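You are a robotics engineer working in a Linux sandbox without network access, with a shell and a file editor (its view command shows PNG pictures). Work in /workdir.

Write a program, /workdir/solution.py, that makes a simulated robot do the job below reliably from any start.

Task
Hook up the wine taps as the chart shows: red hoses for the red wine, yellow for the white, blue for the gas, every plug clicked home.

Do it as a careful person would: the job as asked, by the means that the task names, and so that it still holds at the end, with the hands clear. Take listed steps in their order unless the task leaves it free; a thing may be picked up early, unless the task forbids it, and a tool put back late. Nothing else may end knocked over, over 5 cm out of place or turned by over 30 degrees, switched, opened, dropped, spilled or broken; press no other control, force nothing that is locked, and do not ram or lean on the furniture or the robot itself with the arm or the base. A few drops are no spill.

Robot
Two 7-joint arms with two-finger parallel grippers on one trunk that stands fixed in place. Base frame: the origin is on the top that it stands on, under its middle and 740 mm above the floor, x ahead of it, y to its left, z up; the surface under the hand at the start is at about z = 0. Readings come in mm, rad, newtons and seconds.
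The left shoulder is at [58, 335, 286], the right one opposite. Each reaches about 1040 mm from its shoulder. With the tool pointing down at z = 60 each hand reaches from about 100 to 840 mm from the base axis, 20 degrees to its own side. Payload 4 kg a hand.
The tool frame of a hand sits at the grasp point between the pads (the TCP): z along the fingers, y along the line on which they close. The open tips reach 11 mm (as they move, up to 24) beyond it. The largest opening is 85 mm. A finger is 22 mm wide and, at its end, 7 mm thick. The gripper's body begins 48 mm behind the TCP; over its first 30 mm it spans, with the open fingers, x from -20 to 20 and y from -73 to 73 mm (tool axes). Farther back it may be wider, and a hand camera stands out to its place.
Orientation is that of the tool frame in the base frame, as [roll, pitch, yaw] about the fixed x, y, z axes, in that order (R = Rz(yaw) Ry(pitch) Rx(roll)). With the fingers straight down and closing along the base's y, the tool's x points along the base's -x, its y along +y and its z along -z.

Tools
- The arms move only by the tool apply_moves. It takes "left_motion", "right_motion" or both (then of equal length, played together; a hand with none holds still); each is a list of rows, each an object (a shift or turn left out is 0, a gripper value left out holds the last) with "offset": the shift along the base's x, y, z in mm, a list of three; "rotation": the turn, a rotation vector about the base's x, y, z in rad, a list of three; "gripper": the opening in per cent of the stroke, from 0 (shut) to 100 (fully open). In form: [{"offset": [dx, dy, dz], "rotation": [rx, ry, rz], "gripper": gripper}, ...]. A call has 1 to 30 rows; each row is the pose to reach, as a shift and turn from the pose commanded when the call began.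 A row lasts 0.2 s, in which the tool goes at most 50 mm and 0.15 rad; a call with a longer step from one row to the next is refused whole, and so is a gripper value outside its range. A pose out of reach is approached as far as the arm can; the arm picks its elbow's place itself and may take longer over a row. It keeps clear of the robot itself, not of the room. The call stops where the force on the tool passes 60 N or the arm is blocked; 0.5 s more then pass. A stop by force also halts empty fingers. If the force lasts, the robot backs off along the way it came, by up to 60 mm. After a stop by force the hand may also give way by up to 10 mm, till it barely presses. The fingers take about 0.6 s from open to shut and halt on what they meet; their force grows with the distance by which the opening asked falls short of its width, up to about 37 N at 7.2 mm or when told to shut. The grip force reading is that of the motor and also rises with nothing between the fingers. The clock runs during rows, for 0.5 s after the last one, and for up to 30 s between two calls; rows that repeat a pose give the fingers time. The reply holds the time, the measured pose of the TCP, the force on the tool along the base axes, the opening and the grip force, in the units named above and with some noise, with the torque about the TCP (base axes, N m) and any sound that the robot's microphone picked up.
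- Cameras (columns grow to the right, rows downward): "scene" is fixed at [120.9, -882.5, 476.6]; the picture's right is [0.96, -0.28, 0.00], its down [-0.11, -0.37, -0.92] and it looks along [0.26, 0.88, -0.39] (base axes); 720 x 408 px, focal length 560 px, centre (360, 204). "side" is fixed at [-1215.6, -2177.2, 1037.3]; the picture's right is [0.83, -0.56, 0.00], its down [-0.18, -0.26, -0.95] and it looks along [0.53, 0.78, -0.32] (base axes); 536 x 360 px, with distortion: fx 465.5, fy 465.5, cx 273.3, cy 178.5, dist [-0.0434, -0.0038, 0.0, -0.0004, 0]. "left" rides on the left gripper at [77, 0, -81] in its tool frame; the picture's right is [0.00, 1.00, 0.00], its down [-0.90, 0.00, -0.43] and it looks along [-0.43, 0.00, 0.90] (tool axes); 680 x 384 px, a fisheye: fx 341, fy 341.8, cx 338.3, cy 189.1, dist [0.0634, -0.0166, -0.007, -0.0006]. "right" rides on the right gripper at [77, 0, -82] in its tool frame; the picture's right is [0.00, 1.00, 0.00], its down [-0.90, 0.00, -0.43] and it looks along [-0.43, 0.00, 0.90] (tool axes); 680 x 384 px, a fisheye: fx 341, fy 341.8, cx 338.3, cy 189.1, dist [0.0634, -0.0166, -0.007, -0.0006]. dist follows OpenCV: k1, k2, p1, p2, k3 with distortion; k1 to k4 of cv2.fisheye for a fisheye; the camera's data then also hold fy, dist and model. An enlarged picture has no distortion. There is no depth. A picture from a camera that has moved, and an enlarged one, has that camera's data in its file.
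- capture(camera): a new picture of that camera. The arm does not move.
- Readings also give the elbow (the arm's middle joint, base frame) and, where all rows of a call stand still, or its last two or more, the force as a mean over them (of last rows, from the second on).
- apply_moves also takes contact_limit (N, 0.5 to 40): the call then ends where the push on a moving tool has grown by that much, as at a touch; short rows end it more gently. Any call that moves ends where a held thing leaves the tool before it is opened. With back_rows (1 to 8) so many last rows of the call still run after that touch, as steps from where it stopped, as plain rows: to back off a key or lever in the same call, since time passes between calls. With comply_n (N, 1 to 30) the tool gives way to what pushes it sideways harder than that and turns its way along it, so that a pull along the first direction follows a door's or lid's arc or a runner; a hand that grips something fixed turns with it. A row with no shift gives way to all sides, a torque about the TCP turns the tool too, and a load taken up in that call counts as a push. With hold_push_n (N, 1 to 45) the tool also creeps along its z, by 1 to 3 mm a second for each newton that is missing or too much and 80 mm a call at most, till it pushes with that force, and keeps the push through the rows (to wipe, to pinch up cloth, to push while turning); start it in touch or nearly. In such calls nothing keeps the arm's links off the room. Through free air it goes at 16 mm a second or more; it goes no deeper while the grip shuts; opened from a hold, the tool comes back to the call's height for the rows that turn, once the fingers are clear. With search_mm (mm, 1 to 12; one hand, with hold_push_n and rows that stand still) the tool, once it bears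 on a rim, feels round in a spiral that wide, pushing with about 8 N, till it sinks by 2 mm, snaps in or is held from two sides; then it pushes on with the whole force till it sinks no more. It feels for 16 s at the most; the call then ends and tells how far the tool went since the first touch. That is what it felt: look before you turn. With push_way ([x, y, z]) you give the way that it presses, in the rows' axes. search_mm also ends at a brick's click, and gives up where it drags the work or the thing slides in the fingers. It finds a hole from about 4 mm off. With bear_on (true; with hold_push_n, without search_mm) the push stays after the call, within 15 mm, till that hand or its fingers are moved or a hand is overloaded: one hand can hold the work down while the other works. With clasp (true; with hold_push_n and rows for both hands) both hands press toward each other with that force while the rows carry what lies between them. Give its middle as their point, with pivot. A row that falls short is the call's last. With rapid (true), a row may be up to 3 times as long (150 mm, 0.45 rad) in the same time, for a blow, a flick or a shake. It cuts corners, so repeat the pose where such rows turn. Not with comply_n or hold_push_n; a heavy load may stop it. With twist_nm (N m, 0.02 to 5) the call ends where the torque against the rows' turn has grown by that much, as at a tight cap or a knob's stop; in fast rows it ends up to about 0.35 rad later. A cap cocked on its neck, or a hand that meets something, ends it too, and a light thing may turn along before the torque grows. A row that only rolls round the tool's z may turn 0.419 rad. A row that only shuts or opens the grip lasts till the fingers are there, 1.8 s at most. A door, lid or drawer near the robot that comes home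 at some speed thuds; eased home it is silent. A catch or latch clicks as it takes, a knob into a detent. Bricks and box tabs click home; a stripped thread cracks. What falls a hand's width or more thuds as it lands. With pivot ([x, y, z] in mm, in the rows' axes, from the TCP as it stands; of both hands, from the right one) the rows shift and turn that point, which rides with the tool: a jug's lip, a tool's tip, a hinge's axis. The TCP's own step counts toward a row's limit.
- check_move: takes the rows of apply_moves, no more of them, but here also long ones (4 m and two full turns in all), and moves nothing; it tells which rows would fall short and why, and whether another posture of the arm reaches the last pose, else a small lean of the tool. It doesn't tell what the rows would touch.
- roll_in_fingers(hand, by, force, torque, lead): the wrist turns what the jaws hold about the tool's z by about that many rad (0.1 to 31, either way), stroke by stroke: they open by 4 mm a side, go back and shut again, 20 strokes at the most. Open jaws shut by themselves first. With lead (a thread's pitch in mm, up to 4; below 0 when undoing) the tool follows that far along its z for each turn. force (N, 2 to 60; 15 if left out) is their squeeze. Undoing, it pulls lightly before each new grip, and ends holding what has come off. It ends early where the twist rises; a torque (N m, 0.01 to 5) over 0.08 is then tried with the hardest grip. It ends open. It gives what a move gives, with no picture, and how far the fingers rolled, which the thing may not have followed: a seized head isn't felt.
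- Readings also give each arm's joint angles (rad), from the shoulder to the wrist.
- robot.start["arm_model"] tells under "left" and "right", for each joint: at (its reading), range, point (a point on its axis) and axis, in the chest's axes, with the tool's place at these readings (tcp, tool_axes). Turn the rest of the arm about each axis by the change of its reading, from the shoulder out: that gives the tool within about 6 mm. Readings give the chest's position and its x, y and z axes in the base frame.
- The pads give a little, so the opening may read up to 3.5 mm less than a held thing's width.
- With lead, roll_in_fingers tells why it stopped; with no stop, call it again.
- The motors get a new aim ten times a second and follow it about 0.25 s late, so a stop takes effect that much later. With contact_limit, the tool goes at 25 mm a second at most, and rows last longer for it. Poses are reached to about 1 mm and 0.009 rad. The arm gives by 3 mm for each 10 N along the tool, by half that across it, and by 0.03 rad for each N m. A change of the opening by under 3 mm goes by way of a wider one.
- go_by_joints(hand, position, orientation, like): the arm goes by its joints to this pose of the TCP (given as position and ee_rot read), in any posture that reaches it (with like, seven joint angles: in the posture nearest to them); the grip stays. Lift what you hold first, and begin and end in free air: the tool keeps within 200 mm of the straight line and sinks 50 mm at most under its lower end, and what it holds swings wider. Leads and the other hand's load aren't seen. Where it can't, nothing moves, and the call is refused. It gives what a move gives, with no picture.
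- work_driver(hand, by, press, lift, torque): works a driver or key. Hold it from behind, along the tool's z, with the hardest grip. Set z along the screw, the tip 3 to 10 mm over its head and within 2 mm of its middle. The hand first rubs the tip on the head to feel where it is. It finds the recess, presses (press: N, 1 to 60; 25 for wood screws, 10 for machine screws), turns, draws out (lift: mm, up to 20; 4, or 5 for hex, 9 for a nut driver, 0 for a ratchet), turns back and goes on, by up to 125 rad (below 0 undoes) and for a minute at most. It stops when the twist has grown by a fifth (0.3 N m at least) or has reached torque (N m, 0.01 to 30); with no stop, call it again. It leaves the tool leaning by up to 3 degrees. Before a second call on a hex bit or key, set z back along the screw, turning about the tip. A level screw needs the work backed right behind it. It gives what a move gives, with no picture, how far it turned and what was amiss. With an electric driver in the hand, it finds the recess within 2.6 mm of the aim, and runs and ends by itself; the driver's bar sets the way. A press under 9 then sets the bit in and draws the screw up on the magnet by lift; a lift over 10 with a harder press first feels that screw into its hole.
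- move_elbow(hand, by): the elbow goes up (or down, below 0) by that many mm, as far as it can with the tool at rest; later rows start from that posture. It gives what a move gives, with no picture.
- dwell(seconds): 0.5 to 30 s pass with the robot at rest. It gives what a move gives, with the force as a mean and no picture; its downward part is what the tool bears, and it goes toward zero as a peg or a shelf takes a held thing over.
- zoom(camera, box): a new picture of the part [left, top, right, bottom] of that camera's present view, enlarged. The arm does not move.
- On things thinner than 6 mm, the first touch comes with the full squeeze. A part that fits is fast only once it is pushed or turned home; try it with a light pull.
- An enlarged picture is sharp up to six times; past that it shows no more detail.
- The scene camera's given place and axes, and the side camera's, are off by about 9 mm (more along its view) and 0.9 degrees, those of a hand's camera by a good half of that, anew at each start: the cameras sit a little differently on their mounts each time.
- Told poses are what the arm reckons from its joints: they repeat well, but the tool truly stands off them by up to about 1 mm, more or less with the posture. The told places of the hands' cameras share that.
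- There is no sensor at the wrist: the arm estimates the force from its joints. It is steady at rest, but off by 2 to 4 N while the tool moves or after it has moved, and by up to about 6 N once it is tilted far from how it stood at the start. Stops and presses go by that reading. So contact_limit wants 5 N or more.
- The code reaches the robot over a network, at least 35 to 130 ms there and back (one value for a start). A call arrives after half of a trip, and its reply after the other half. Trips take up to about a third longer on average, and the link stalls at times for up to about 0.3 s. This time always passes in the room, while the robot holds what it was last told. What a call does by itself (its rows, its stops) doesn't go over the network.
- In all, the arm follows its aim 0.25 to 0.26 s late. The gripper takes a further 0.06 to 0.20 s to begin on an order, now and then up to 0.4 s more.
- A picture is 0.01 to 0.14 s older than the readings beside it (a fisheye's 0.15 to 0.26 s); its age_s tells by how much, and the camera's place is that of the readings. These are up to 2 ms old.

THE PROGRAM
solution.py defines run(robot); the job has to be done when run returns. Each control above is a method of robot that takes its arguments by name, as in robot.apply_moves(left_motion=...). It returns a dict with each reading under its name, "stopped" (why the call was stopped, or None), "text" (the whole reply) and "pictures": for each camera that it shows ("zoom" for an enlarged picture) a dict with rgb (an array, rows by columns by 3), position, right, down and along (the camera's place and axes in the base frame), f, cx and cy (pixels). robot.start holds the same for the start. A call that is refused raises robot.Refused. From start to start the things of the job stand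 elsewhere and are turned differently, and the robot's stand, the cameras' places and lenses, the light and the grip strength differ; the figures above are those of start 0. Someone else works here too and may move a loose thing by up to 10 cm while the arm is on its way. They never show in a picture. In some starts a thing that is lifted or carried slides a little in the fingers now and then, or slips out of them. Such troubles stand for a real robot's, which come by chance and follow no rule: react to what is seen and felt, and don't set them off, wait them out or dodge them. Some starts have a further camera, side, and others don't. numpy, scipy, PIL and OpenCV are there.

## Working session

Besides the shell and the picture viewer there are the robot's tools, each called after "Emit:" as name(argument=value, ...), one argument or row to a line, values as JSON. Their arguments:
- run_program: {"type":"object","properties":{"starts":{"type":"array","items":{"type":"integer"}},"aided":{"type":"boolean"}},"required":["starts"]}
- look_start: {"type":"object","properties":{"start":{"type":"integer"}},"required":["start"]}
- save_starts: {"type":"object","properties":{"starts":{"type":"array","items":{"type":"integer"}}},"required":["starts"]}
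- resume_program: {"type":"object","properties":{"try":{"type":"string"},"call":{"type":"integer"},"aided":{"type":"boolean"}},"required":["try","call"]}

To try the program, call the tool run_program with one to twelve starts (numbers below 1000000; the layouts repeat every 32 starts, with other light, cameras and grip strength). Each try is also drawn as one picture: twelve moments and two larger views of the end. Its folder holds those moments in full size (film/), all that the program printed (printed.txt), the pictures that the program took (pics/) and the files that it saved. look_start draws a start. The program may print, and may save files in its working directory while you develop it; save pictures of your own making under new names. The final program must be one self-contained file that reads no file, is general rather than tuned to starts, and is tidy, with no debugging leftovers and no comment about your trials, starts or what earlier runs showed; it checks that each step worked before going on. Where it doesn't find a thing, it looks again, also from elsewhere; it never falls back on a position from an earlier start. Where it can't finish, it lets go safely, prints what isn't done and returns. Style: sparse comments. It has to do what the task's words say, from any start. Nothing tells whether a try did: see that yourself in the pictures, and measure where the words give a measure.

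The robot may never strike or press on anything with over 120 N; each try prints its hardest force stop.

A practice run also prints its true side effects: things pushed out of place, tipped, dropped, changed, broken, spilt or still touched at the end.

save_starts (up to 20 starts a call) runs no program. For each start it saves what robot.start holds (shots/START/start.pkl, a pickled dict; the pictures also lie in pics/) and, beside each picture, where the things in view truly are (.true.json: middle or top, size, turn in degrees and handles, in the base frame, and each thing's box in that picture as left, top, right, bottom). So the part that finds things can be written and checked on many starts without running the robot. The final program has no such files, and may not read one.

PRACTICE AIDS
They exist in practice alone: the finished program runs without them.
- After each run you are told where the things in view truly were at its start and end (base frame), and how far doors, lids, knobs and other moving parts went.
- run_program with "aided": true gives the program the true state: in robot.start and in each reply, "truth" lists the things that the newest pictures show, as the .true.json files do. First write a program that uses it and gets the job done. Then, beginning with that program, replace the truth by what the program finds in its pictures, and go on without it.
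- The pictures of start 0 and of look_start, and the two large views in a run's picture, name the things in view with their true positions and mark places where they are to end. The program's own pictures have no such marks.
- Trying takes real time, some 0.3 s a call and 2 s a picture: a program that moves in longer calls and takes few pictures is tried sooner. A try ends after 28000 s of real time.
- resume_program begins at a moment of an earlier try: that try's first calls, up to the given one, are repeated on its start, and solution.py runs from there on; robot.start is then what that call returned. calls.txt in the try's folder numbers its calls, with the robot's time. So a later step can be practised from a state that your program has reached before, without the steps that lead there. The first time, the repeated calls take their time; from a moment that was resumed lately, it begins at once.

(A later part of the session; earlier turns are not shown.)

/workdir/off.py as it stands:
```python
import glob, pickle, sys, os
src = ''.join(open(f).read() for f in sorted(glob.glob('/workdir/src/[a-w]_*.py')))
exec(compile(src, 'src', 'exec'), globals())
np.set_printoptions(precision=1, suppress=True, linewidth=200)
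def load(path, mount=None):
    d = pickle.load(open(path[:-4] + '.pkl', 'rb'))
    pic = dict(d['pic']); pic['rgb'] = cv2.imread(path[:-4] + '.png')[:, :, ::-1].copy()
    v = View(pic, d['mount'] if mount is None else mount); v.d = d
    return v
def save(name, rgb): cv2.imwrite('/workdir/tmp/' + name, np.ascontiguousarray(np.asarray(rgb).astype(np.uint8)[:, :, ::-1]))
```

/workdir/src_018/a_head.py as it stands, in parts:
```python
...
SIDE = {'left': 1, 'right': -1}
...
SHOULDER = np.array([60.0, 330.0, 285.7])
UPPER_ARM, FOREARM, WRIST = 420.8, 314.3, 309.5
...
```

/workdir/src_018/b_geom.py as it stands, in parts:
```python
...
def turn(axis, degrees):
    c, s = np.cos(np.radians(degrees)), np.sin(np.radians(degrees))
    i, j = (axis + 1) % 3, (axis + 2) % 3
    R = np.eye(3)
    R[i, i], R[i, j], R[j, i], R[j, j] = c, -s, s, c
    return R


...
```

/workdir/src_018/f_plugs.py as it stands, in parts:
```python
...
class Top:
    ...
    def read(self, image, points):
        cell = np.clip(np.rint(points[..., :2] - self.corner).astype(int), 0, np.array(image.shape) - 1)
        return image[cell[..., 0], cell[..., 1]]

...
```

Emit:
run_program(
  starts=[59,58,91,93,72,71,101,73,89,92,107,94],
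)

```text
start 59: the program ran to its end; ended at 792 s after 506 calls; force stops 0; side effects: none; picture: runs/019_start59/film.png
truly, at the start (base frame, mm): red hose middle [225.0, 313.0, 4.0]; red plug middle [336.0, 364.0, 9.0], turned -90.0 degrees; red plug middle [337.0, 264.0, 9.0], turned -90.0 degrees; yellow hose middle [236.0, 121.0, 4.0]; yellow plug middle [321.0, 210.0, 9.0], turned -68.0 degrees; yellow plug middle [359.0, 117.0, 9.0], turned -68.0 degrees; red hose middle [235.0, 2.0, 4.0]; red plug middle [341.0, 65.0, 9.0], turned -83.0 degrees; red plug middle [350.0, -31.0, 9.0], turned -81.0 degrees; yellow hose middle [220.0, -147.0, 6.0]; yellow plug middle [336.0, -111.0, 9.0], turned -95.0 degrees; yellow plug middle [326.0, -190.0, 9.0], turned -87.0 degrees; blue hose middle [251.0, -208.0, 4.0]; blue plug middle [373.0, -130.0, 9.0], turned -94.0 degrees; blue plug middle [363.0, -300.0, 9.0], turned -93.0 degrees; white wine box middle [498.0, 220.0, 110.0], turned -90.0 degrees
truly, at the end (base frame, mm): red hose middle [305.0, 220.0, 31.0]; red plug middle [404.0, 335.0, 45.0], turned -90.0 degrees; red plug middle [404.0, 105.0, 45.0], turned -91.0 degrees; yellow hose middle [298.0, 139.0, 25.0]; yellow plug middle [405.0, 220.0, 45.0], turned -90.0 degrees; yellow plug middle [404.0, 55.0, 45.0], turned -90.0 degrees; red hose middle [303.0, -101.0, 25.0]; red plug middle [404.0, 5.0, 45.0], turned -90.0 degrees; red plug middle [404.0, -208.0, 45.0], turned -90.0 degrees; yellow hose middle [304.0, -159.0, 30.0]; yellow plug middle [404.0, -45.0, 45.0], turned -90.0 degrees; yellow plug middle [404.0, -272.0, 45.0], turned -91.0 degrees; blue hose middle [307.0, -243.0, 30.0]; blue plug middle [404.0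, -96.0, 45.0], turned -89.0 degrees; blue plug middle [404.0, -390.0, 45.0], turned -91.0 degrees
Done: every plug clicked home as the chart shows.
END real 977 cpu 51 calls 506 clock 792.3

start 58: the program ran to its end; ended at 877 s after 514 calls; force stops 0; side effects: none; picture: runs/019_start58/film.png
truly, at the start (base frame, mm): red hose middle [243.0, 437.0, 4.0]; red plug middle [363.0, 460.0, 9.0], turned -103.0 degrees; red plug middle [340.0, 363.0, 9.0], turned -103.0 degrees; yellow hose middle [228.0, 152.0, 4.0]; yellow plug middle [348.0, 182.0, 9.0], turned -100.0 degrees; yellow plug middle [329.0, 83.0, 9.0], turned -100.0 degrees; red hose middle [211.0, 85.0, 5.0]; red plug middle [324.0, 125.0, 8.0], turned -94.0 degrees; red plug middle [321.0, 41.0, 9.0], turned -87.0 degrees; yellow hose middle [210.0, -118.0, 4.0]; yellow plug middle [297.0, -32.0, 9.0], turned -70.0 degrees; yellow plug middle [332.0, -126.0, 9.0], turned -70.0 degrees; blue hose middle [239.0, -268.0, 4.0]; blue plug middle [355.0, -182.0, 9.0], turned -90.0 degrees; blue plug middle [356.0, -352.0, 9.0], turned -90.0 degrees; red wine box middle [498.0, 385.0, 110.0], turned -90.0 degrees
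truly, at the end (base frame, mm): red hose middle [305.0, 270.0, 31.0]; red plug middle [404.0, 385.0, 45.0], turned -90.0 degrees; red plug middle [404.0, 155.0, 45.0], turned -91.0 degrees; yellow hose middle [298.0, 189.0, 25.0]; yellow plug middle [405.0, 270.0, 45.0], turned -90.0 degrees; yellow plug middle [404.0, 105.0, 45.0], turned -90.0 degrees; red hose middle [302.0, -52.0, 30.0]; red plug middle [404.0, 55.0, 45.0], turned -90.0 degrees; red plug middle [404.0, -158.0, 45.0], turned -91.0 degrees; yellow hose middle [304.0, -108.0, 27.0]; yellow plug middle [404.0, 5.0, 45.0], turned -89.0 degrees; yellow plug middle [404.0, -222.0, 45.0], turned -91.0 degrees; blue hose middle [307.0, -191.0, 25.0]; blue plug middle [404.0, -45.0, 45.0], turned -89.0 degrees; blue plug middle [404.0, -339.0, 45.0], turned -92.0 degrees
Done: every plug clicked home as the chart shows.
END real 1087 cpu 53 calls 514 clock 877.3

start 91: the program ran to its end; ended at 826 s after 496 calls; force stops 0; side effects: none; picture: runs/019_start91/film.png
truly, at the start (base frame, mm): red hose middle [225.0, 313.0, 4.0]; red plug middle [336.0, 364.0, 9.0], turned -90.0 degrees; red plug middle [337.0, 264.0, 9.0], turned -90.0 degrees; yellow hose middle [236.0, 121.0, 4.0]; yellow plug middle [321.0, 210.0, 9.0], turned -68.0 degrees; yellow plug middle [359.0, 117.0, 9.0], turned -68.0 degrees; red hose middle [235.0, 2.0, 4.0]; red plug middle [341.0, 65.0, 9.0], turned -83.0 degrees; red plug middle [350.0, -31.0, 9.0], turned -81.0 degrees; yellow hose middle [220.0, -147.0, 6.0]; yellow plug middle [336.0, -111.0, 9.0], turned -95.0 degrees; yellow plug middle [326.0, -190.0, 9.0], turned -87.0 degrees; blue hose middle [251.0, -207.0, 4.0]; blue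 plug middle [373.0, -130.0, 9.0], turned -94.0 degrees; blue plug middle [363.0, -300.0, 9.0], turned -93.0 degrees; white wine box middle [497.0, 220.0, 110.0], turned -90.0 degrees
truly, at the end (base frame, mm): red hose middle [305.0, 220.0, 31.0]; red plug middle [405.0, 335.0, 45.0], turned -89.0 degrees; red plug middle [404.0, 105.0, 45.0], turned -91.0 degrees; yellow hose middle [298.0, 139.0, 25.0]; yellow plug middle [405.0, 220.0, 45.0], turned -90.0 degrees; yellow plug middle [404.0, 55.0, 45.0], turned -90.0 degrees; red hose middle [303.0, -101.0, 25.0]; red plug middle [404.0, 5.0, 45.0], turned -90.0 degrees; red plug middle [404.0, -208.0, 45.0], turned -90.0 degrees; yellow hose middle [304.0, -159.0, 29.0]; yellow plug middle [404.0, -45.0, 45.0], turned -90.0 degrees; yellow plug middle [404.0, -272.0, 45.0], turned -91.0 degrees; blue hose middle [307.0, -243.0, 29.0]; blue plug middle [404.0, -95.0, 45.0], turned -89.0 degrees; blue plug middle [404.0, -390.0, 45.0], turned -91.0 degrees
Done: every plug clicked home as the chart shows.
END real 1005 cpu 54 calls 496 clock 826.2

start 93: the program ran to its end; ended at 831 s after 504 calls; force stops 0; side effects: none; picture: runs/019_start93/film.png
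truly, at the start (base frame, mm): red hose middle [207.0, 327.0, 4.0]; red plug middle [316.0, 381.0, 9.0], turned -87.0 degrees; red plug middle [321.0, 282.0, 9.0], turned -88.0 degrees; yellow hose middle [241.0, 83.0, 4.0]; yellow plug middle [359.0, 117.0, 9.0], turned -98.0 degrees; yellow plug middle [345.0, 18.0, 9.0], turned -99.0 degrees; red hose middle [221.0, 3.0, 6.0]; red plug middle [331.0, 45.0, 9.0], turned -93.0 degrees; red plug middle [335.0, -34.0, 9.0], turned -85.0 degrees; yellow hose middle [238.0, -162.0, 4.0]; yellow plug middle [335.0, -88.0, 9.0], turned -77.0 degrees; yellow plug middle [358.0, -185.0, 9.0], turned -77.0 degrees; blue hose middle [198.0, -340.0, 4.0]; blue plug middle [304.0, -242.0, 9.0], turned -83.0 degrees; blue plug middle [324.0, -411.0, 9.0], turned -83.0 degrees; red wine box middle [489.0, 350.0, 110.0], turned -83.0 degrees
truly, at the end (base frame, mm): red hose middle [302.0, 217.0, 30.0]; red plug middle [397.0, 339.0, 45.0], turned -83.0 degrees; red plug middle [404.0, 105.0, 45.0], turned -91.0 degrees; yellow hose middle [297.0, 138.0, 25.0]; yellow plug middle [404.0, 220.0, 45.0], turned -90.0 degrees; yellow plug middle [404.0, 55.0, 45.0], turned -90.0 degrees; red hose middle [303.0, -102.0, 28.0]; red plug middle [404.0, 5.0, 45.0], turned -90.0 degrees; red plug middle [404.0, -208.0, 45.0], turned -90.0 degrees; yellow hose middle [305.0, -158.0, 25.0]; yellow plug middle [404.0, -45.0, 45.0], turned -89.0 degrees; yellow plug middle [404.0, -272.0, 45.0], turned -90.0 degrees; blue hose middle [306.0, -242.0, 32.0]; blue plug middle [404.0, -95.0, 45.0], turned -89.0 degrees; blue plug middle [404.0, -390.0, 45.0], turned -91.0 degrees
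Done: every plug clicked home as the chart shows.
END real 1034 cpu 52 calls 504 clock 830.6

start 72: the program ran to its end; ended at 1081 s after 609 calls; force stops 0; side effects: none; picture: runs/019_start72/film.png
truly, at the start (base frame, mm): red hose middle [230.0, 404.0, 4.0]; red plug middle [338.0, 460.0, 9.0], turned -87.0 degrees; red plug middle [344.0, 360.0, 9.0], turned -87.0 degrees; yellow hose middle [246.0, 167.0, 4.0]; yellow plug middle [356.0, 217.0, 9.0], turned -89.0 degrees; yellow plug middle [359.0, 125.0, 9.0], turned -87.0 degrees; red hose middle [250.0, 220.0, 5.0]; red plug middle [361.0, 258.0, 8.0], turned -94.0 degrees; red plug middle [360.0, 197.0, 9.0], turned -77.0 degrees; yellow hose middle [195.0, -60.0, 4.0]; yellow plug middle [289.0, 18.0, 9.0], turned -74.0 degrees; yellow plug middle [316.0, -78.0, 9.0], turned -74.0 degrees; blue hose middle [231.0, -308.0, 4.0]; blue plug middle [301.0, -181.0, 9.0], turned -65.0 degrees; blue plug middle [374.0, -335.0, 9.0], turned -65.0 degrees; red wine box middle [491.0, 451.0, 110.0], turned -83.0 degrees
truly, at the end (base frame, mm): red hose middle [302.0, 318.0, 31.0]; red plug middle [399.0, 439.0, 45.0], turned -83.0 degrees; red plug middle [404.0, 205.0, 45.0], turned -91.0 degrees; yellow hose middle [297.0, 238.0, 25.0]; yellow plug middle [404.0, 320.0, 45.0], turned -90.0 degrees; yellow plug middle [404.0, 155.0, 45.0], turned -90.0 degrees; red hose middle [303.0, -2.0, 25.0]; red plug middle [404.0, 105.0, 45.0], turned -90.0 degrees; red plug middle [404.0, -108.0, 45.0], turned -90.0 degrees; yellow hose middle [304.0, -57.0, 28.0]; yellow plug middle [404.0, 55.0, 45.0], turned -89.0 degrees; yellow plug middle [404.0, -171.0, 45.0], turned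 -92.0 degrees; blue hose middle [306.0, -142.0, 31.0]; blue plug middle [404.0, 5.0, 45.0], turned -89.0 degrees; blue plug middle [404.0, -290.0, 45.0], turned -91.0 degrees
Done: every plug clicked home as the chart shows.
END real 1353 cpu 69 calls 609 clock 1081.0

start 71: the program ran to its end; ended at 829 s after 500 calls; force stops 0; side effects: none; picture: runs/019_start71/film.png
truly, at the start (base frame, mm): red hose middle [207.0, 334.0, 4.0]; red plug middle [327.0, 357.0, 9.0], turned -103.0 degrees; red plug middle [304.0, 259.0, 9.0], turned -103.0 degrees; yellow hose middle [248.0, 177.0, 4.0]; yellow plug middle [367.0, 208.0, 9.0], turned -100.0 degrees; yellow plug middle [350.0, 109.0, 9.0], turned -100.0 degrees; red hose middle [247.0, 20.0, 4.0]; red plug middle [359.0, 70.0, 9.0], turned -90.0 degrees; red plug middle [359.0, -30.0, 9.0], turned -90.0 degrees; yellow hose middle [248.0, -128.0, 4.0]; yellow plug middle [364.0, -92.0, 9.0], turned -98.0 degrees; yellow plug middle [352.0, -192.0, 9.0], turned -96.0 degrees; blue hose middle [207.0, -259.0, 5.0]; blue plug middle [283.0, -144.0, 9.0], turned -71.0 degrees; blue plug middle [348.0, -284.0, 9.0], turned -66.0 degrees; white wine box middle [495.0, 218.0, 110.0], turned -94.0 degrees
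truly, at the end (base frame, mm): red hose middle [304.0, 220.0, 31.0]; red plug middle [400.0, 344.0, 45.0], turned -83.0 degrees; red plug middle [404.0, 105.0, 45.0], turned -91.0 degrees; yellow hose middle [297.0, 142.0, 25.0]; yellow plug middle [401.0, 225.0, 45.0], turned -94.0 degrees; yellow plug middle [404.0, 55.0, 45.0], turned -90.0 degrees; red hose middle [303.0, -101.0, 26.0]; red plug middle [404.0, 5.0, 45.0], turned -90.0 degrees; red plug middle [404.0, -208.0, 45.0], turned -90.0 degrees; yellow hose middle [304.0, -159.0, 28.0]; yellow plug middle [404.0, -45.0, 45.0], turned -89.0 degrees; yellow plug middle [404.0, -272.0, 45.0], turned -91.0 degrees; blue hose middle [306.0, -243.0, 32.0]; blue plug middle [404.0, -96.0, 45.0], turned -89.0 degrees; blue plug middle [404.0, -390.0, 45.0], turned -91.0 degrees
Done: every plug clicked home as the chart shows.
END real 1003 cpu 54 calls 500 clock 829.2

start 101: the program ran to its end; ended at 922 s after 537 calls; force stops 0; side effects: none; picture: runs/019_start101/film.png
truly, at the start (base frame, mm): red hose middle [228.0, 372.0, 4.0]; red plug middle [350.0, 364.0, 9.0], turned -118.0 degrees; red plug middle [303.0, 276.0, 9.0], turned -118.0 degrees; yellow hose middle [197.0, 113.0, 4.0]; yellow plug middle [264.0, 216.0, 9.0], turned -57.0 degrees; yellow plug middle [318.0, 132.0, 9.0], turned -57.0 degrees; red hose middle [203.0, -29.0, 8.0]; red plug middle [308.0, 15.0, 8.0], turned -88.0 degrees; red plug middle [308.0, -10.0, 9.0], turned -58.0 degrees; yellow hose middle [249.0, -132.0, 4.0]; yellow plug middle [353.0, -76.0, 9.0], turned -88.0 degrees; yellow plug middle [368.0, -174.0, 9.0], turned -87.0 degrees; blue hose middle [147.0, -127.0, 7.0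]; blue plug middle [277.0, -95.0, 9.0], turned -113.0 degrees; blue plug middle [242.0, -226.0, 9.0], turned -100.0 degrees; white wine box middle [487.0, 217.0, 110.0], turned -90.0 degrees
truly, at the end (base frame, mm): red hose middle [305.0, 220.0, 30.0]; red plug middle [405.0, 335.0, 45.0], turned -90.0 degrees; red plug middle [404.0, 105.0, 45.0], turned -91.0 degrees; yellow hose middle [296.0, 130.0, 25.0]; yellow plug middle [403.0, 208.0, 45.0], turned -87.0 degrees; yellow plug middle [404.0, 55.0, 45.0], turned -90.0 degrees; red hose middle [303.0, -104.0, 28.0]; red plug middle [404.0, 5.0, 45.0], turned -90.0 degrees; red plug middle [404.0, -208.0, 45.0], turned -91.0 degrees; yellow hose middle [305.0, -158.0, 26.0]; yellow plug middle [404.0, -45.0, 45.0], turned -89.0 degrees; yellow plug middle [404.0, -272.0, 45.0], turned -90.0 degrees; blue hose middle [306.0, -242.0, 34.0]; blue plug middle [404.0, -95.0, 45.0], turned -89.0 degrees; blue plug middle [404.0, -390.0, 45.0], turned -91.0 degrees
Done: every plug clicked home as the chart shows.
END real 1255 cpu 53 calls 537 clock 921.7

start 73: the program ran to its end; ended at 788 s after 478 calls; force stops 0; side effects: none; picture: runs/019_start73/film.png
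truly, at the start (base frame, mm): red hose middle [215.0, 369.0, 4.0]; red plug middle [329.0, 412.0, 9.0], turned -93.0 degrees; red plug middle [323.0, 312.0, 9.0], turned -93.0 degrees; yellow hose middle [178.0, 190.0, 4.0]; yellow plug middle [294.0, 231.0, 9.0], turned -95.0 degrees; yellow plug middle [286.0, 131.0, 9.0], turned -95.0 degrees; red hose middle [188.0, 47.0, 4.0]; red plug middle [309.0, 62.0, 9.0], turned -107.0 degrees; red plug middle [280.0, -33.0, 9.0], turned -107.0 degrees; yellow hose middle [187.0, -186.0, 6.0]; yellow plug middle [245.0, -70.0, 9.0], turned -49.0 degrees; yellow plug middle [317.0, -186.0, 9.0], turned -67.0 degrees; blue hose middle [117.0, -196.0, 4.0]; blue plug middle [244.0, -138.0, 9.0], turned -103.0 degrees; blue plug middle [221.0, -293.0, 9.0], turned -96.0 degrees; white wine box middle [448.0, 220.0, 110.0], turned -90.0 degrees
truly, at the end (base frame, mm): red hose middle [255.0, 220.0, 34.0]; red plug middle [354.0, 335.0, 45.0], turned -89.0 degrees; red plug middle [354.0, 105.0, 45.0], turned -91.0 degrees; yellow hose middle [248.0, 142.0, 24.0]; yellow plug middle [354.0, 220.0, 45.0], turned -90.0 degrees; yellow plug middle [354.0, 55.0, 45.0], turned -90.0 degrees; red hose middle [252.0, -102.0, 29.0]; red plug middle [354.0, 5.0, 45.0], turned -90.0 degrees; red plug middle [354.0, -208.0, 45.0], turned -90.0 degrees; yellow hose middle [255.0, -159.0, 27.0]; yellow plug middle [354.0, -45.0, 45.0], turned -90.0 degrees; yellow plug middle [354.0, -272.0, 45.0], turned -90.0 degrees; blue hose middle [258.0, -243.0, 27.0]; blue plug middle [354.0, -95.0, 45.0], turned -89.0 degrees; blue plug middle [354.0, -390.0, 45.0], turned -91.0 degrees
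Done: every plug clicked home as the chart shows.
END real 983 cpu 54 calls 478 clock 788.4

start 89: the program ran to its end; ended at 1041 s after 592 calls; force stops 0; side effects: none; picture: runs/019_start89/film.png
truly, at the start (base frame, mm): red hose middle [221.0, 440.0, 4.0]; red plug middle [328.0, 500.0, 9.0], turned -85.0 degrees; red plug middle [337.0, 400.0, 9.0], turned -85.0 degrees; yellow hose middle [248.0, 320.0, 4.0]; yellow plug middle [370.0, 328.0, 9.0], turned -110.0 degrees; yellow plug middle [335.0, 234.0, 9.0], turned -110.0 degrees; red hose middle [244.0, 88.0, 4.0]; red plug middle [330.0, 174.0, 9.0], turned -72.0 degrees; red plug middle [370.0, 74.0, 9.0], turned -74.0 degrees; yellow hose middle [163.0, 74.0, 6.0]; yellow plug middle [281.0, 103.0, 9.0], turned -99.0 degrees; yellow plug middle [268.0, 23.0, 9.0], turned -90.0 degrees; blue hose middle [231.0, -217.0, 4.0]; blue plug middle [344.0, -127.0, 9.0], turned -88.0 degrees; blue plug middle [352.0, -297.0, 9.0], turned -88.0 degrees; red wine box middle [498.0, 435.0, 110.0], turned -90.0 degrees
truly, at the end (base frame, mm): red hose middle [305.0, 321.0, 32.0]; red plug middle [404.0, 435.0, 45.0], turned -90.0 degrees; red plug middle [404.0, 205.0, 45.0], turned -91.0 degrees; yellow hose middle [298.0, 238.0, 25.0]; yellow plug middle [405.0, 320.0, 45.0], turned -90.0 degrees; yellow plug middle [404.0, 155.0, 45.0], turned -90.0 degrees; red hose middle [303.0, -2.0, 26.0]; red plug middle [404.0, 105.0, 45.0], turned -90.0 degrees; red plug middle [404.0, -108.0, 45.0], turned -90.0 degrees; yellow hose middle [304.0, -58.0, 29.0]; yellow plug middle [404.0, 55.0, 45.0], turned -90.0 degrees; yellow plug middle [404.0, -172.0, 45.0], turned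 -90.0 degrees; blue hose middle [306.0, -143.0, 32.0]; blue plug middle [404.0, 4.0, 45.0], turned -88.0 degrees; blue plug middle [404.0, -290.0, 45.0], turned -91.0 degrees
Done: every plug clicked home as the chart shows.
END real 1199 cpu 76 calls 592 clock 1040.6

start 92: the program ran to its end; ended at 780 s after 478 calls; force stops 0; side effects: none; picture: runs/019_start92/film.png
truly, at the start (base frame, mm): red hose middle [195.0, 308.0, 4.0]; red plug middle [290.0, 385.0, 9.0], turned -75.0 degrees; red plug middle [316.0, 288.0, 9.0], turned -75.0 degrees; yellow hose middle [209.0, 190.0, 4.0]; yellow plug middle [322.0, 237.0, 9.0], turned -91.0 degrees; yellow plug middle [320.0, 137.0, 9.0], turned -91.0 degrees; red hose middle [242.0, 16.0, 4.0]; red plug middle [355.0, 61.0, 9.0], turned -93.0 degrees; red plug middle [351.0, -39.0, 9.0], turned -92.0 degrees; yellow hose middle [155.0, -78.0, 5.0]; yellow plug middle [248.0, -9.0, 9.0], turned -79.0 degrees; yellow plug middle [279.0, -92.0, 9.0], turned -75.0 degrees; blue hose middle [187.0, -327.0, 4.0]; blue plug middle [298.0, -235.0, 9.0], turned -86.0 degrees; blue plug middle [309.0, -405.0, 9.0], turned -86.0 degrees; red wine box middle [497.0, 335.0, 110.0], turned -90.0 degrees
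truly, at the end (base frame, mm): red hose middle [305.0, 220.0, 31.0]; red plug middle [404.0, 335.0, 45.0], turned -90.0 degrees; red plug middle [404.0, 105.0, 45.0], turned -90.0 degrees; yellow hose middle [294.0, 128.0, 24.0]; yellow plug middle [401.0, 203.0, 45.0], turned -88.0 degrees; yellow plug middle [404.0, 55.0, 45.0], turned -90.0 degrees; red hose middle [303.0, -101.0, 25.0]; red plug middle [404.0, 5.0, 45.0], turned -90.0 degrees; red plug middle [404.0, -208.0, 45.0], turned -90.0 degrees; yellow hose middle [304.0, -160.0, 29.0]; yellow plug middle [404.0, -45.0, 45.0], turned -90.0 degrees; yellow plug middle [404.0, -272.0, 45.0], turned -90.0 degrees; blue hose middle [307.0, -243.0, 29.0]; blue plug middle [404.0, -95.0, 45.0], turned -89.0 degrees; blue plug middle [404.0, -390.0, 45.0], turned -91.0 degrees
Done: every plug clicked home as the chart shows.
END real 957 cpu 50 calls 478 clock 779.8

start 107: the program ran to its end; ended at 882 s after 532 calls; force stops 0; side effects: none; picture: runs/019_start107/film.png
truly, at the start (base frame, mm): red hose middle [196.0, 95.0, 5.0]; red plug middle [299.0, 165.0, 9.0], turned -77.0 degrees; red plug middle [310.0, 73.0, 8.0], turned -75.0 degrees; yellow hose middle [221.0, 74.0, 5.0]; yellow plug middle [345.0, 111.0, 9.0], turned -96.0 degrees; yellow plug middle [316.0, -6.0, 9.0], turned -105.0 degrees; red hose middle [198.0, -21.0, 6.0]; red plug middle [312.0, -25.0, 9.0], turned -118.0 degrees; red plug middle [287.0, -108.0, 9.0], turned -113.0 degrees; yellow hose middle [208.0, -281.0, 4.0]; yellow plug middle [289.0, -190.0, 9.0], turned -65.0 degrees; yellow plug middle [326.0, -273.0, 9.0], turned -60.0 degrees; blue hose middle [184.0, -418.0, 5.0];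 blue plug middle [316.0, -406.0, 9.0], turned -119.0 degrees; blue plug middle [274.0, -504.0, 9.0], turned -95.0 degrees; white wine box middle [497.0, 120.0, 110.0], turned -90.0 degrees
truly, at the end (base frame, mm): red hose middle [305.0, 120.0, 30.0]; red plug middle [404.0, 235.0, 45.0], turned -89.0 degrees; red plug middle [404.0, 6.0, 45.0], turned -92.0 degrees; yellow hose middle [298.0, 39.0, 24.0]; yellow plug middle [405.0, 120.0, 45.0], turned -90.0 degrees; yellow plug middle [404.0, -45.0, 45.0], turned -90.0 degrees; red hose middle [327.0, -240.0, 35.0]; red plug middle [404.0, -96.0, 45.0], turned -87.0 degrees; red plug middle [403.0, -309.0, 45.0], turned -88.0 degrees; yellow hose middle [304.0, -251.0, 30.0]; yellow plug middle [404.0, -145.0, 45.0], turned -90.0 degrees; yellow plug middle [404.0, -371.0, 45.0], turned -94.0 degrees; blue hose middle [306.0, -342.0, 35.0]; blue plug middle [404.0, -195.0, 45.0], turned -89.0 degrees; blue plug middle [404.0, -490.0, 45.0], turned -91.0 degrees
Done: every plug clicked home as the chart shows.
END real 1138 cpu 51 calls 532 clock 882.3

start 94: the program ran to its end; ended at 891 s after 555 calls; force stops 0; side effects: none; picture: runs/019_start94/film.png
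truly, at the start (base frame, mm): red hose middle [161.0, 193.0, 4.0]; red plug middle [254.0, 272.0, 9.0], turned -74.0 degrees; red plug middle [282.0, 176.0, 9.0], turned -74.0 degrees; yellow hose middle [160.0, 51.0, 6.0]; yellow plug middle [256.0, 125.0, 9.0], turned -76.0 degrees; yellow plug middle [280.0, 33.0, 9.0], turned -75.0 degrees; red hose middle [259.0, 22.0, 4.0]; red plug middle [370.0, 73.0, 9.0], turned -89.0 degrees; red plug middle [371.0, -27.0, 9.0], turned -89.0 degrees; yellow hose middle [220.0, -176.0, 5.0]; yellow plug middle [310.0, -93.0, 9.0], turned -71.0 degrees; yellow plug middle [340.0, -185.0, 9.0], turned -70.0 degrees; blue hose middle [236.0, -256.0, 4.0]; blue plug middle [322.0, -140.0, 9.0], turned -72.0 degrees; blue plug middle [373.0, -302.0, 9.0], turned -72.0 degrees; red wine box middle [498.0, 335.0, 110.0], turned -90.0 degrees
truly, at the end (base frame, mm): red hose middle [306.0, 220.0, 28.0]; red plug middle [404.0, 335.0, 45.0], turned -90.0 degrees; red plug middle [404.0, 105.0, 45.0], turned -91.0 degrees; yellow hose middle [291.0, 136.0, 27.0]; yellow plug middle [393.0, 214.0, 45.0], turned -95.0 degrees; yellow plug middle [404.0, 55.0, 45.0], turned -91.0 degrees; red hose middle [302.0, -102.0, 29.0]; red plug middle [404.0, 5.0, 45.0], turned -90.0 degrees; red plug middle [404.0, -208.0, 45.0], turned -90.0 degrees; yellow hose middle [305.0, -159.0, 28.0]; yellow plug middle [404.0, -45.0, 45.0], turned -89.0 degrees; yellow plug middle [404.0, -272.0, 45.0], turned -90.0 degrees; blue hose middle [308.0, -243.0, 27.0]; blue plug middle [404.0, -95.0, 45.0], turned -90.0 degrees; blue plug middle [404.0, -390.0, 45.0], turned -90.0 degrees
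Done: every plug clicked home as the chart shows.
END real 1100 cpu 62 calls 555 clock 890.8
```

```bash
cd /workdir; cp -r src src_019; for r in runs/019_*; do echo "== $r $(grep -c SHIFT $r/log.txt) shifts; y: $(grep pushed $r/log.txt | sed -E 's/.*\[ *([-0-9.]+) +([-0-9.]+) +([-0-9.]+) *\] (.).*/\2\4/' | tr '\n' ' ')"; grep -E "SETBACK|CAUGHT|HIDDEN|MOVED|heard: [^s]|PRESS|REFUSED|stopped \(|ring |part |way .* -?45 " $r/log.txt | grep -v choice | cut -c1-110; done
```

```text
== runs/019_start101 0 shifts; y: -3.1F 2.5T 0.8T 0.2T 0.1T 0.6T -0.7T -0.7T 0.7T 0.3F 0.2F -0.6F 0.2T 0.4T 
  [77] ring 0 [2.3 2.5 0. ] 0.1 1.0
  [80] ring 1 [2.4 2.2 0. ] -0.4 1.0
  [111] ring 1 [-2.7 -0.5  0. ] -0.5 1.0
  [119] SETBACK the arm fell short
  [147] SETBACK stopped in row 3 (right hand): the force on the tool changed by as much as was asked; the comm
  [158] MOVED [402.4 215.7  45. ] [383.2 204.7  45. ]
  [179] ring 1 [-0.6  0.3  0. ] 2.4 1.0
  [353] ring 0 [-3.5 -0.2  0. ] -0.0 0.81
  [353] part [-3.5 -0.2  0. ] 0.1 0.81
== runs/019_start107 3 shifts; y: 0.7T -0.3T -0.2T 1.2T 0.4T -0.2T 1.5T 0.2T 0.2T 0.6T 
  [69] ring 1 [-1.1  1.5  0. ] -0.0 1.0
  [76] ring 0 [-1.4  1.4  0. ] 0.1 1.0
  [106] ring 0 [ 1.7 -1.9  0. ] -0.1 0.89
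  [106] part [ 1.7 -1.9  0. ] 0.1 0.89
  [178] ring 1 [ 1.4 -1.4  0. ] -0.1 1.0
== runs/019_start58 1 shifts; y: 2.2T -0.3T 0.2T 1.1T -0.5T 0.T -0.T -0.2T -0.6T 0.2T 
  [76] ring 0 [0.2 1.4 0. ] 0.2 1.0
  [79] ring 1 [0.3 1.  0. ] 0.1 1.0
  [318] ring 1 [-0.3 -1.7  0. ] 0.1 1.0
  [377] way left 15 -45 0 2.57
  [394] SETBACK stopped in row 8 (left hand): the arm was blocked; the commanded pose is now the measured one
  [489] ring 0 [ 0.8 -1.4  0. ] 0.1 1.0
== runs/019_start59 2 shifts; y: -1.1T -0.4T -0.2T 0.7T -0.1T -0.T 0.3T -0.6T -0.7T -0.T 
  [77] ring 0 [-1.  -2.5  0. ] 0.3 1.0
  [80] ring 1 [-0.9 -3.2  0. ] 0.2 1.0
  [373] ring 1 [1.2 1.9 0. ] 0.1 1.0
  [478] ring 0 [2.2 2.  0. ] 0.6 0.62
  [478] part [2.2 2.  0. ] 0.3 0.62
== runs/019_start71 2 shifts; y: 0.5T -0.3T -0.4T -0.1T 0.3T -0.1T 0.3T 0.1T 0.1T 0.7T 
  [76] ring 0 [ 1.4 -0.   0. ] 6.6 1.0
  [79] ring 1 [ 1.2 -0.2  0. ] -4.1 1.0
  [366] ring 1 [-1.8  0.1  0. ] -4.0 1.0
  [475] ring 0 [-2.1 -0.1  0. ] 6.6 1.0
== runs/019_start72 6 shifts; y: -1.4T -0.1T -0.1T -0.5T -0.3T -0.6T -0.3T -1.1T 0.4T 0.4T 
  [85] ring 0 [-1.7 -0.6  0. ] 7.3 1.0
  [88] ring 1 [-2.1 -0.3  0. ] 0.1 1.0
  [341] ring 1 [1.1 1.5 0. ] 0.1 1.0
  [583] ring 0 [0.9 1.1 0. ] 7.2 1.0
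== runs/019_start73 1 shifts; y: -0.5T 0.1T -0.T 0.1T -0.1T 0.T 0.T 0.1T -0.T -0.1T 
  [76] ring 0 [-0.5  0.1  0. ] -0.0 1.0
  [79] ring 1 [-0.7 -0.2  0. ] -0.1 1.0
  [327] way right 20 45 20 2.46
  [343] ring 1 [-1.1  0.2  0. ] -0.1 1.0
  [450] ring 0 [-0.   0.1  0. ] -0.1 1.0
== runs/019_start89 5 shifts; y: -1.1T -0.T 0.2T -0.5T 0.5T 0.2T 0.1T 0.4T 0.1T 0.3T 
  [75] ring 0 [-0.1 -2.2  0. ] 0.1 1.0
  [78] ring 1 [ 0.5 -1.6  0. ] 0.1 1.0
  [345] ring 1 [0.2 1.2 0. ] 0.1 1.0
  [566] ring 0 [-0.5  1.1  0. ] 0.1 1.0
== runs/019_start91 2 shifts; y: -0.9T 0.T 0.2T -0.T 0.2T -0.3T 0.1T 0.3T 0.2T 0.3T 
  [76] ring 0 [-0.9  1.2  0. ] 0.1 1.0
  [79] ring 1 [-1.1  1.   0. ] 0.0 1.0
  [364] ring 1 [ 1.3 -0.9  0. ] 0.0 1.0
  [471] ring 0 [ 1.2 -1.3  0. ] -0.0 0.86
  [471] part [ 1.2 -1.3  0. ] 0.1 0.86
== runs/019_start92 1 shifts; y: 1.7T 0.3T -0.T 0.T -0.1T 0.1T -0.5T -0.3T -0.3T -0.5T 
  [76] ring 0 [1.4 2.8 0. ] 0.0 1.0
  [79] ring 1 [1.2 2.7 0. ] 2.2 1.0
  [340] ring 1 [-1.1 -2.3  0. ] 2.2 1.0
  [451] ring 0 [-1.  -2.2  0. ] 0.5 0.69
  [451] part [-1.  -2.2  0. ] 0.0 0.7
== runs/019_start93 2 shifts; y: 0.3T 0.1T 0.2T 0.2T 0.1T 0.3T 0.4T 0.4T -0.3T -0.1T 
  [77] ring 0 [ 2.5 -0.9  0. ] 7.1 1.0
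  [80] ring 1 [ 1.5 -1.1  0. ] -0.1 1.0
  [156] HIDDEN [ 308.6 -242.1    8.4] 7 15.583383038836613
  [194] HIDDEN [ 309.2 -242.7    8.4] 7 14.214340643274504
  [274] ring 1 [-2.   1.2  0. ] 0.0 1.0
  [382] ring 0 [-2.  1.  0.] 6.8 0.93
== runs/019_start94 4 shifts; y: -1.1T 0.2T -0.1T 0.3T 0.4T -0.2T 0.2T 0.1T 0.T -0.5T 
  [76] ring 0 [-0.4 -0.4  0. ] 0.2 1.0
  [79] ring 1 [-0.2  0.2  0. ] -5.3 1.0
  [109] ring 1 [1.3 0.7 0. ] -5.4 1.0
  [527] ring 0 [2.3 1.3 0. ] 0.0 0.78
  [527] part [2.2 1.4 0. ] 0.2 0.78
```

```bash
cd /workdir; sed -n '/\[9[0-9]\] CONNECT/,/\[19[0-9]\]/p' runs/019_start101/log.txt | grep -v choice | cut -c1-250 | head -50; grep -E "^\[(11[0-9]|12[0-3]|14[0-9])\]" runs/019_start101/calls_full.txt | sed -E 's/ q=\[[^]]*\]//' | cut -c1-300
```

```text
[110] t=149.0 dwell None  
[111] t=149.0 zoom right box=[251, 122, 364, 235] 
[112] t=152.9 apply_moves right contact_limit=10 p=[348.5, 216.5, 63.9] rpy=[-3.141, 0.443, 3.133] F=[0.0, 0.6, 0.0] w=16.8 g=22.2 
[113] t=153.7 apply_moves right  p=[360.8, 216.3, 62.5] rpy=[3.135, 0.483, 3.129] F=[1.5, 0.1, -1.9] w=16.8 g=22.9 
[114] t=154.8 dwell None  
[115] t=154.8 zoom right box=[274, 175, 430, 331] 
[116] t=172.9 apply_moves right hold_push_n=20 search_mm=6 p=[377.9, 212.6, 65.4] rpy=[3.129, 0.475, 3.133] F=[-5.9, 4.0, -3.5] w=16.8 g=23.1 the right tool went since the first touch: [6.3, -3.8, 3.0]
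[117] t=174.5 apply_moves right  p=[361.2, 210.6, 66.1] rpy=[-3.14, 0.461, 3.12] F=[8.0, -0.6, -1.9] w=16.8 g=22.4 
[118] t=175.8 apply_moves right contact_limit=10 p=[354.5, 209.6, 65.5] rpy=[-3.133, 0.459, -3.119] F=[-4.2, -1.7, 0.3] w=16.8 g=22.6 stopped in row 1 (right hand): the force on the tool changed by as much as was asked; the commanded pose now lies on the row's line, as far along as the tool got
[119] t=177.2 apply_moves right  p=[354.6, 209.6, 65.5] rpy=[-3.133, 0.459, -3.119] F=[0.8, -0.4, -0.3] w=28.8 g=0.0 
[120] t=187.6 apply_moves right contact_limit=8 p=[305.6, 169.6, 299.8] rpy=[-3.133, 0.457, -3.117] F=[1.6, 0.2, 0.6] w=28.8 g=0.1 
[121] t=188.9 apply_moves right  p=[305.8, 169.7, 299.8] rpy=[-3.134, 0.457, -3.126] F=[2.4, 0.1, -0.8] w=85.2 g=0.0 
[122] t=191.0 apply_moves right  p=[306.7, 174.5, 305.0] rpy=[3.14, -0.224, 3.138] F=[0.5, -0.1, -0.7] w=85.2 g=0.0 
[123] t=192.1 dwell None  
[140] t=215.0 apply_moves right  p=[354.4, 207.9, 79.6] rpy=[-3.138, 0.468, -3.114] F=[1.2, 1.1, -1.1] w=22.8 g=0.1 
[141] t=216.4 apply_moves right contact_limit=9 p=[354.4, 207.9, 61.2] rpy=[-3.138, 0.466, -3.113] F=[3.3, 0.2, -0.5] w=22.5 g=0.0 
[142] t=217.6 apply_moves right  p=[354.2, 208.4, 61.5] rpy=[-3.138, 0.466, -3.112] F=[2.6, 1.3, -0.5] w=16.8 g=22.6 
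[143] t=218.7 dwell None  
[144] t=218.7 zoom right box=[274, 174, 429, 329] 
[145] t=220.7 apply_moves right contact_limit=10 p=[353.0, 205.5, 72.2] rpy=[-3.131, 0.464, -3.112] F=[-2.0, -2.5, 1.2] w=16.8 g=22.3 stopped in row 3 (right hand): the force on the tool changed by as much as was asked; the commanded pose now lies on the row's line, as far along as the tool got
[146] t=222.0 apply_moves right contact_limit=10 p=[353.1, 206.3, 77.3] rpy=[-3.137, 0.464, -3.122] F=[-1.8, -2.9, 1.2] w=16.8 g=22.6 stopped in row 2 (right hand): the force on the tool changed by as much as was asked; the commanded pose now lies on the row's line, as far along as the tool got
[147] t=223.8 apply_moves right  p=[353.1, 206.4, 77.5] rpy=[-3.134, 0.463, -3.12] F=[1.5, -0.6, -1.0] w=28.8 g=0.2 
[148] t=233.6 apply_moves right contact_limit=8 p=[303.8, 169.5, 297.3] rpy=[-3.136, 0.461, -3.12] F=[1.2, 0.1, -0.3] w=28.8 g=0.1 
[149] t=235.1 apply_moves right  p=[303.9, 169.5, 297.1] rpy=[-3.134, 0.461, -3.121] F=[1.2, 0.0, -0.3] w=85.2 g=0.1 
```

```bash
cd /workdir; grep -E "^  \[(37[0-9]|38[0-9]|39[0-9])\]" runs/019_start58/log.txt | grep -v choice | cut -c1-200;  grep -E "^\[(38[7-9]|39[0-6])\]" runs/019_start58/calls_full.txt | cut -c1-330
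```

```text
  [374] red [340. 364.   8.]-12 [363. 462.   8.]-11 0-1:3,370*
  [374] CONNECT red [362.5 462.    8.4] 0 [0. 0. 0.]
  [377] way left 15 -45 0 2.57
  [384] fit [362.5 462.    8.4] -11 -> (array([362.3, 461.8,   8.4]), np.float64(-12.9), np.float64(0.0)) 0.89
  [387] down -0.4
  [390] held
  [392] t=630.7 apply_moves the left forearm leant on something, up to 55 N | hardest press of base, trunk or arm so far: 53 N | stops so far: 1 | stopped in row 8 (left hand): the arm was blocked; th
  [393] t=636.5 apply_moves the left forearm leant on something, up to 14 N | hardest press of base, trunk or arm so far: 53 N | stops so far: 1
  [394] t=638.0 apply_moves hardest press of base, trunk or arm so far: 53 N | stops so far: 1
  [394] SETBACK stopped in row 8 (left hand): the arm was blocked; the commanded pose is now the measured one
  [395] t=649.5 apply_moves hardest press of base, trunk or arm so far: 53 N | stops so far: 1
  [396] t=650.9 apply_moves hardest press of base, trunk or arm so far: 53 N | stops so far: 1
  [397] t=658.6 go_by_joints hardest press of base, trunk or arm so far: 53 N | stops so far: 1
  [398] t=666.3 go_by_joints hardest press of base, trunk or arm so far: 53 N | stops so far: 1
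  [399] t=667.4 dwell hardest press of base, trunk or arm so far: 53 N | stops so far: 1
[387] t=622.0 apply_moves left contact_limit=9 p=[355.8, 462.6, 26.6] rpy=[3.142, 0.257, 2.918] F=[-1.1, 1.5, 1.7] w=23.1 g=0.1 q=[-0.906, 0.625, -0.401, 2.44, -0.606, -0.077, -1.716] 
[388] t=622.9 apply_moves left  p=[355.9, 462.5, 26.7] rpy=[3.142, 0.257, 2.918] F=[-1.7, 1.6, 1.9] w=17.3 g=20.7 q=[-0.904, 0.625, -0.4, 2.44, -0.606, -0.077, -1.716] 
[389] t=624.0 dwell None  
[390] t=624.0 zoom left box=[264, 172, 429, 336] 
[391] t=627.4 apply_moves left contact_limit=10 p=[339.8, 462.6, 88.9] rpy=[-3.142, 0.258, 2.918] F=[-1.8, 2.1, 0.4] w=17.3 g=20.5 q=[-0.806, 0.354, -0.204, 2.433, -0.579, 0.223, -1.74] 
[392] t=630.7 apply_moves left contact_limit=10 p=[361.5, 418.0, 134.4] rpy=[-2.417, 0.211, -3.009] F=[-0.9, 2.1, 0.7] w=16.7 g=20.3 q=[-1.047, 0.574, -0.195, 2.115, -0.665, 0.979, -1.808] the left forearm leant on something, up to 55 N | hardest press of base, trunk or arm so far: 53 N | stops so far: 1 | stopped in row 8 (left
[393] t=636.5 apply_moves left contact_limit=10 p=[355.3, 464.0, 30.6] rpy=[-3.138, 0.26, 2.927] F=[-0.7, 1.7, -0.7] w=16.7 g=20.7 q=[-0.918, 0.613, -0.407, 2.438, -0.674, -0.061, -1.651] the left forearm leant on something, up to 14 N | hardest press of base, trunk or arm so far: 53 N | stops so far: 1
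[394] t=638.0 apply_moves left  p=[355.3, 463.8, 30.5] rpy=[-3.138, 0.26, 2.927] F=[-1.3, 2.3, -0.8] w=28.9 g=0.0 q=[-0.918, 0.613, -0.407, 2.438, -0.674, -0.061, -1.651] hardest press of base, trunk or arm so far: 53 N | stops so far: 1
[395] t=649.5 apply_moves left contact_limit=8 p=[304.0, 463.8, 299.9] rpy=[-3.138, 0.262, 2.927] F=[-1.1, 1.4, 0.2] w=28.9 g=0.1 q=[-0.654, -0.176, 0.073, 2.075, -0.223, 1.1, -2.11] hardest press of base, trunk or arm so far: 53 N | stops so far: 1
[396] t=650.9 apply_moves left  p=[304.1, 463.7, 299.6] rpy=[-3.138, 0.26, 2.927] F=[-1.0, 1.6, 0.1] w=85.3 g=0.1 q=[-0.654, -0.175, 0.073, 2.075, -0.225, 1.1, -2.108] hardest press of base, trunk or arm so far: 53 N | stops so far: 1
```

```bash
cd /workdir; grep -lE "leant|hardest press" runs/*/log.txt runs/*/calls.txt runs/*/printed.txt 2>/dev/null; grep -hE "way " runs/01[5-9]_*/log.txt | awk '{print $3,"roll",$5,"swivel",$6}' | sort | uniq -c; ls runs/019_start58/film; ls start0/pics
```

```text
runs/010_start12/log.txt
runs/019_start58/log.txt
      1 left roll -15 swivel -20
     28 left roll -15 swivel 0
      3 left roll -30 swivel -20
      6 left roll -30 swivel 0
      1 left roll -45 swivel 0
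      9 left roll 0 swivel -20
    325 left roll 0 swivel 0
      9 left roll 15 swivel 0
      1 left roll 30 swivel 0
      2 right roll -15 swivel 0
      3 right roll 0 swivel -20
    267 right roll 0 swivel 0
     39 right roll 0 swivel 20
     15 right roll 15 swivel 0
      3 right roll 30 swivel 0
      1 right roll 30 swivel 20
      1 right roll 45 swivel 20
00_0s.png
01_30s.png
02_69s.png
03_97s.png
04_139s.png
05_182s.png
06_267s.png
07_345s.png
08_484s.png
09_606s.png
10_825s.png
11_877s.png
000_left.json
000_left.png
000_right.json
000_right.png
000_scene.json
000_scene.png
000_side.json
000_side.png
```

View /workdir/runs/019_start58/film.png

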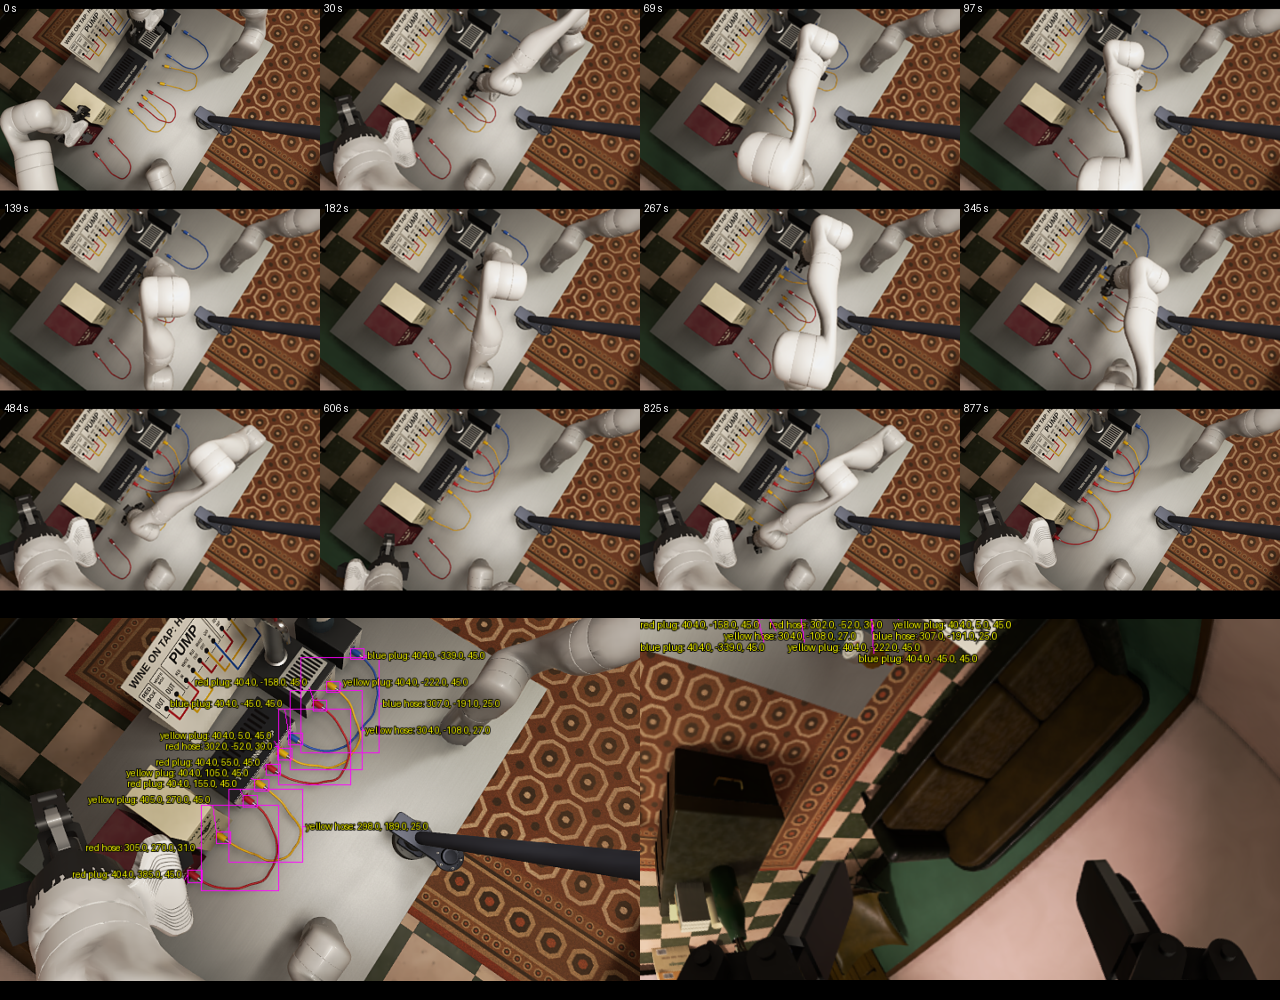

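```bash
cd /workdir; grep -E "leant" runs/010_start12/calls_full.txt | cut -c1-400 | head -3; cat > tmp/t35.py <<'E'
exec(open('/workdir/off.py').read()); import re
def elbow(hand,q):
    s=SIDE[hand]; q=np.degrees(q)
    U=turn(2,-s*q[0])@turn(1,q[1])
    return SHOULDER*[1,s,1]+UPPER_ARM*U[:,2]
rows=[]
for r in sorted(glob.glob('runs/01[0-9]_*')):
    try: L=open(r+'/calls_full.txt').read().split('\n')
    except: continue
    best={}
    for l in L:
        m=re.match(r'\[(\d+)\] t=\S+ \w+ (left|right).* p=(\[[^\]]*\]) rpy=(\[[^\]]*\]).* q=(\[[^\]]*\])',l)
        if not m: continue
        h=m[2]; p=np.array(eval(m[3])); R=Rot.from_euler('xyz',eval(m[4])).as_matrix(); w=p-WRIST*R[:,2]; e=elbow(h,np.array(eval(m[5])))
        if 'leant' in l: print('LEANT',r,m[1],h,'tcp',p,'wrist',w,'elbow',e)
        for name,v in (('w',w),('e',e)):
            if (h,name) not in best or SIDE[h]*v[1]>SIDE[h]*best[h,name][0][1]: best[h,name]=(v,m[1])
    rows.append((r[5:],best))
for h in SIDE:
  for name in 'we':
    print(h,name)
    for r,b in sorted([x for x in rows if (h,name) in x[1]],key=lambda x:-SIDE[h]*x[1][h,name][0][1])[:7]: print('   ',r,*b[h,name])
E
python3 tmp/t35.py
```

```text
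[152] t=241.6 apply_moves right  p=[361.8, -497.9, 52.6] rpy=[-3.142, 0.328, -2.967] F=[-0.3, 1.6, 1.2] w=23.7 g=0.1 q=[-3.051, -1.11, -1.648, 2.382, -1.515, 1.44, -0.689] right hand out of reach, approached as far as the arm can: row 3 (row 3: joint 1 at its end (1 is at the shoulder); short by 3.0 mm and 0.017 rad) | the right forearm leant on something, up to 70 N | hardest press of base, trunk
LEANT runs/010_start12 152 right tcp [ 361.8 -497.9   52.6] wrist [ 263.6 -515.3  345.6] elbow [ 435.4 -295.9  472.8]
LEANT runs/019_start58 392 left tcp [361.5 418.  134.4] wrist [286.3 614.9 361. ] elbow [174.3 527.9 639.1]
LEANT runs/019_start58 393 left tcp [355.3 464.   30.6] wrist [277.8 482.  329.7] elbow [207.1 522.3 629.9]
left w
    019_start89 [206.1 625.1 294.6] 469
    019_start58 [286.3 614.9 361. ] 392
    018_start57 [158.4 598.8 297.2] 388
    011_start8 [284.3 549.9 332.8] 524
    019_start72 [287.9 458.4 739.2] 1
    017_start40 [287.3 427.7 739.2] 1
    015_start13 [287.  425.8 739.5] 1
left e
    019_start89 [107.7 595.2 608.9] 443
    018_start57 [123.5 591.9 608.9] 386
    012_start8 [ 47.  562.  636.5] 1
    015_start8 [ 47.  562.  636.5] 1
    011_start8 [ 46.6 562.  636.5] 1
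    019_start58 [ 66.4 532.7 654.4] 1
    018_start58 [ 66.  532.  654.8] 1
right w
    011_start12 [ 110.2 -633.2  332.7] 650
    010_start12 [ 263.6 -515.3  345.6] 152
    012_start12 [ 287.5 -489.   739.8] 2
    010_start4 [ 255.  -452.2  352.2] 85
    017_start50 [ 288.  -341.2  739.4] 2
    011_start8 [ 160.7 -332.3  869.1] 281
    018_start75 [ 160.4 -332.2  868.9] 359
right e
    017_start50 [  88.6 -570.4  629.9] 2
    011_start12 [ 120.2 -553.   637.5] 651
    018_start75 [ 100.  -537.8  649.4] 2
    019_start107 [  98.2 -533.7  651.9] 2
    015_start11 [  95.1 -532.8  652.7] 2
    017_start43 [ 112.9 -526.2  654.2] 2
    018_start63 [  96.8 -509.3  664.6] 2
```

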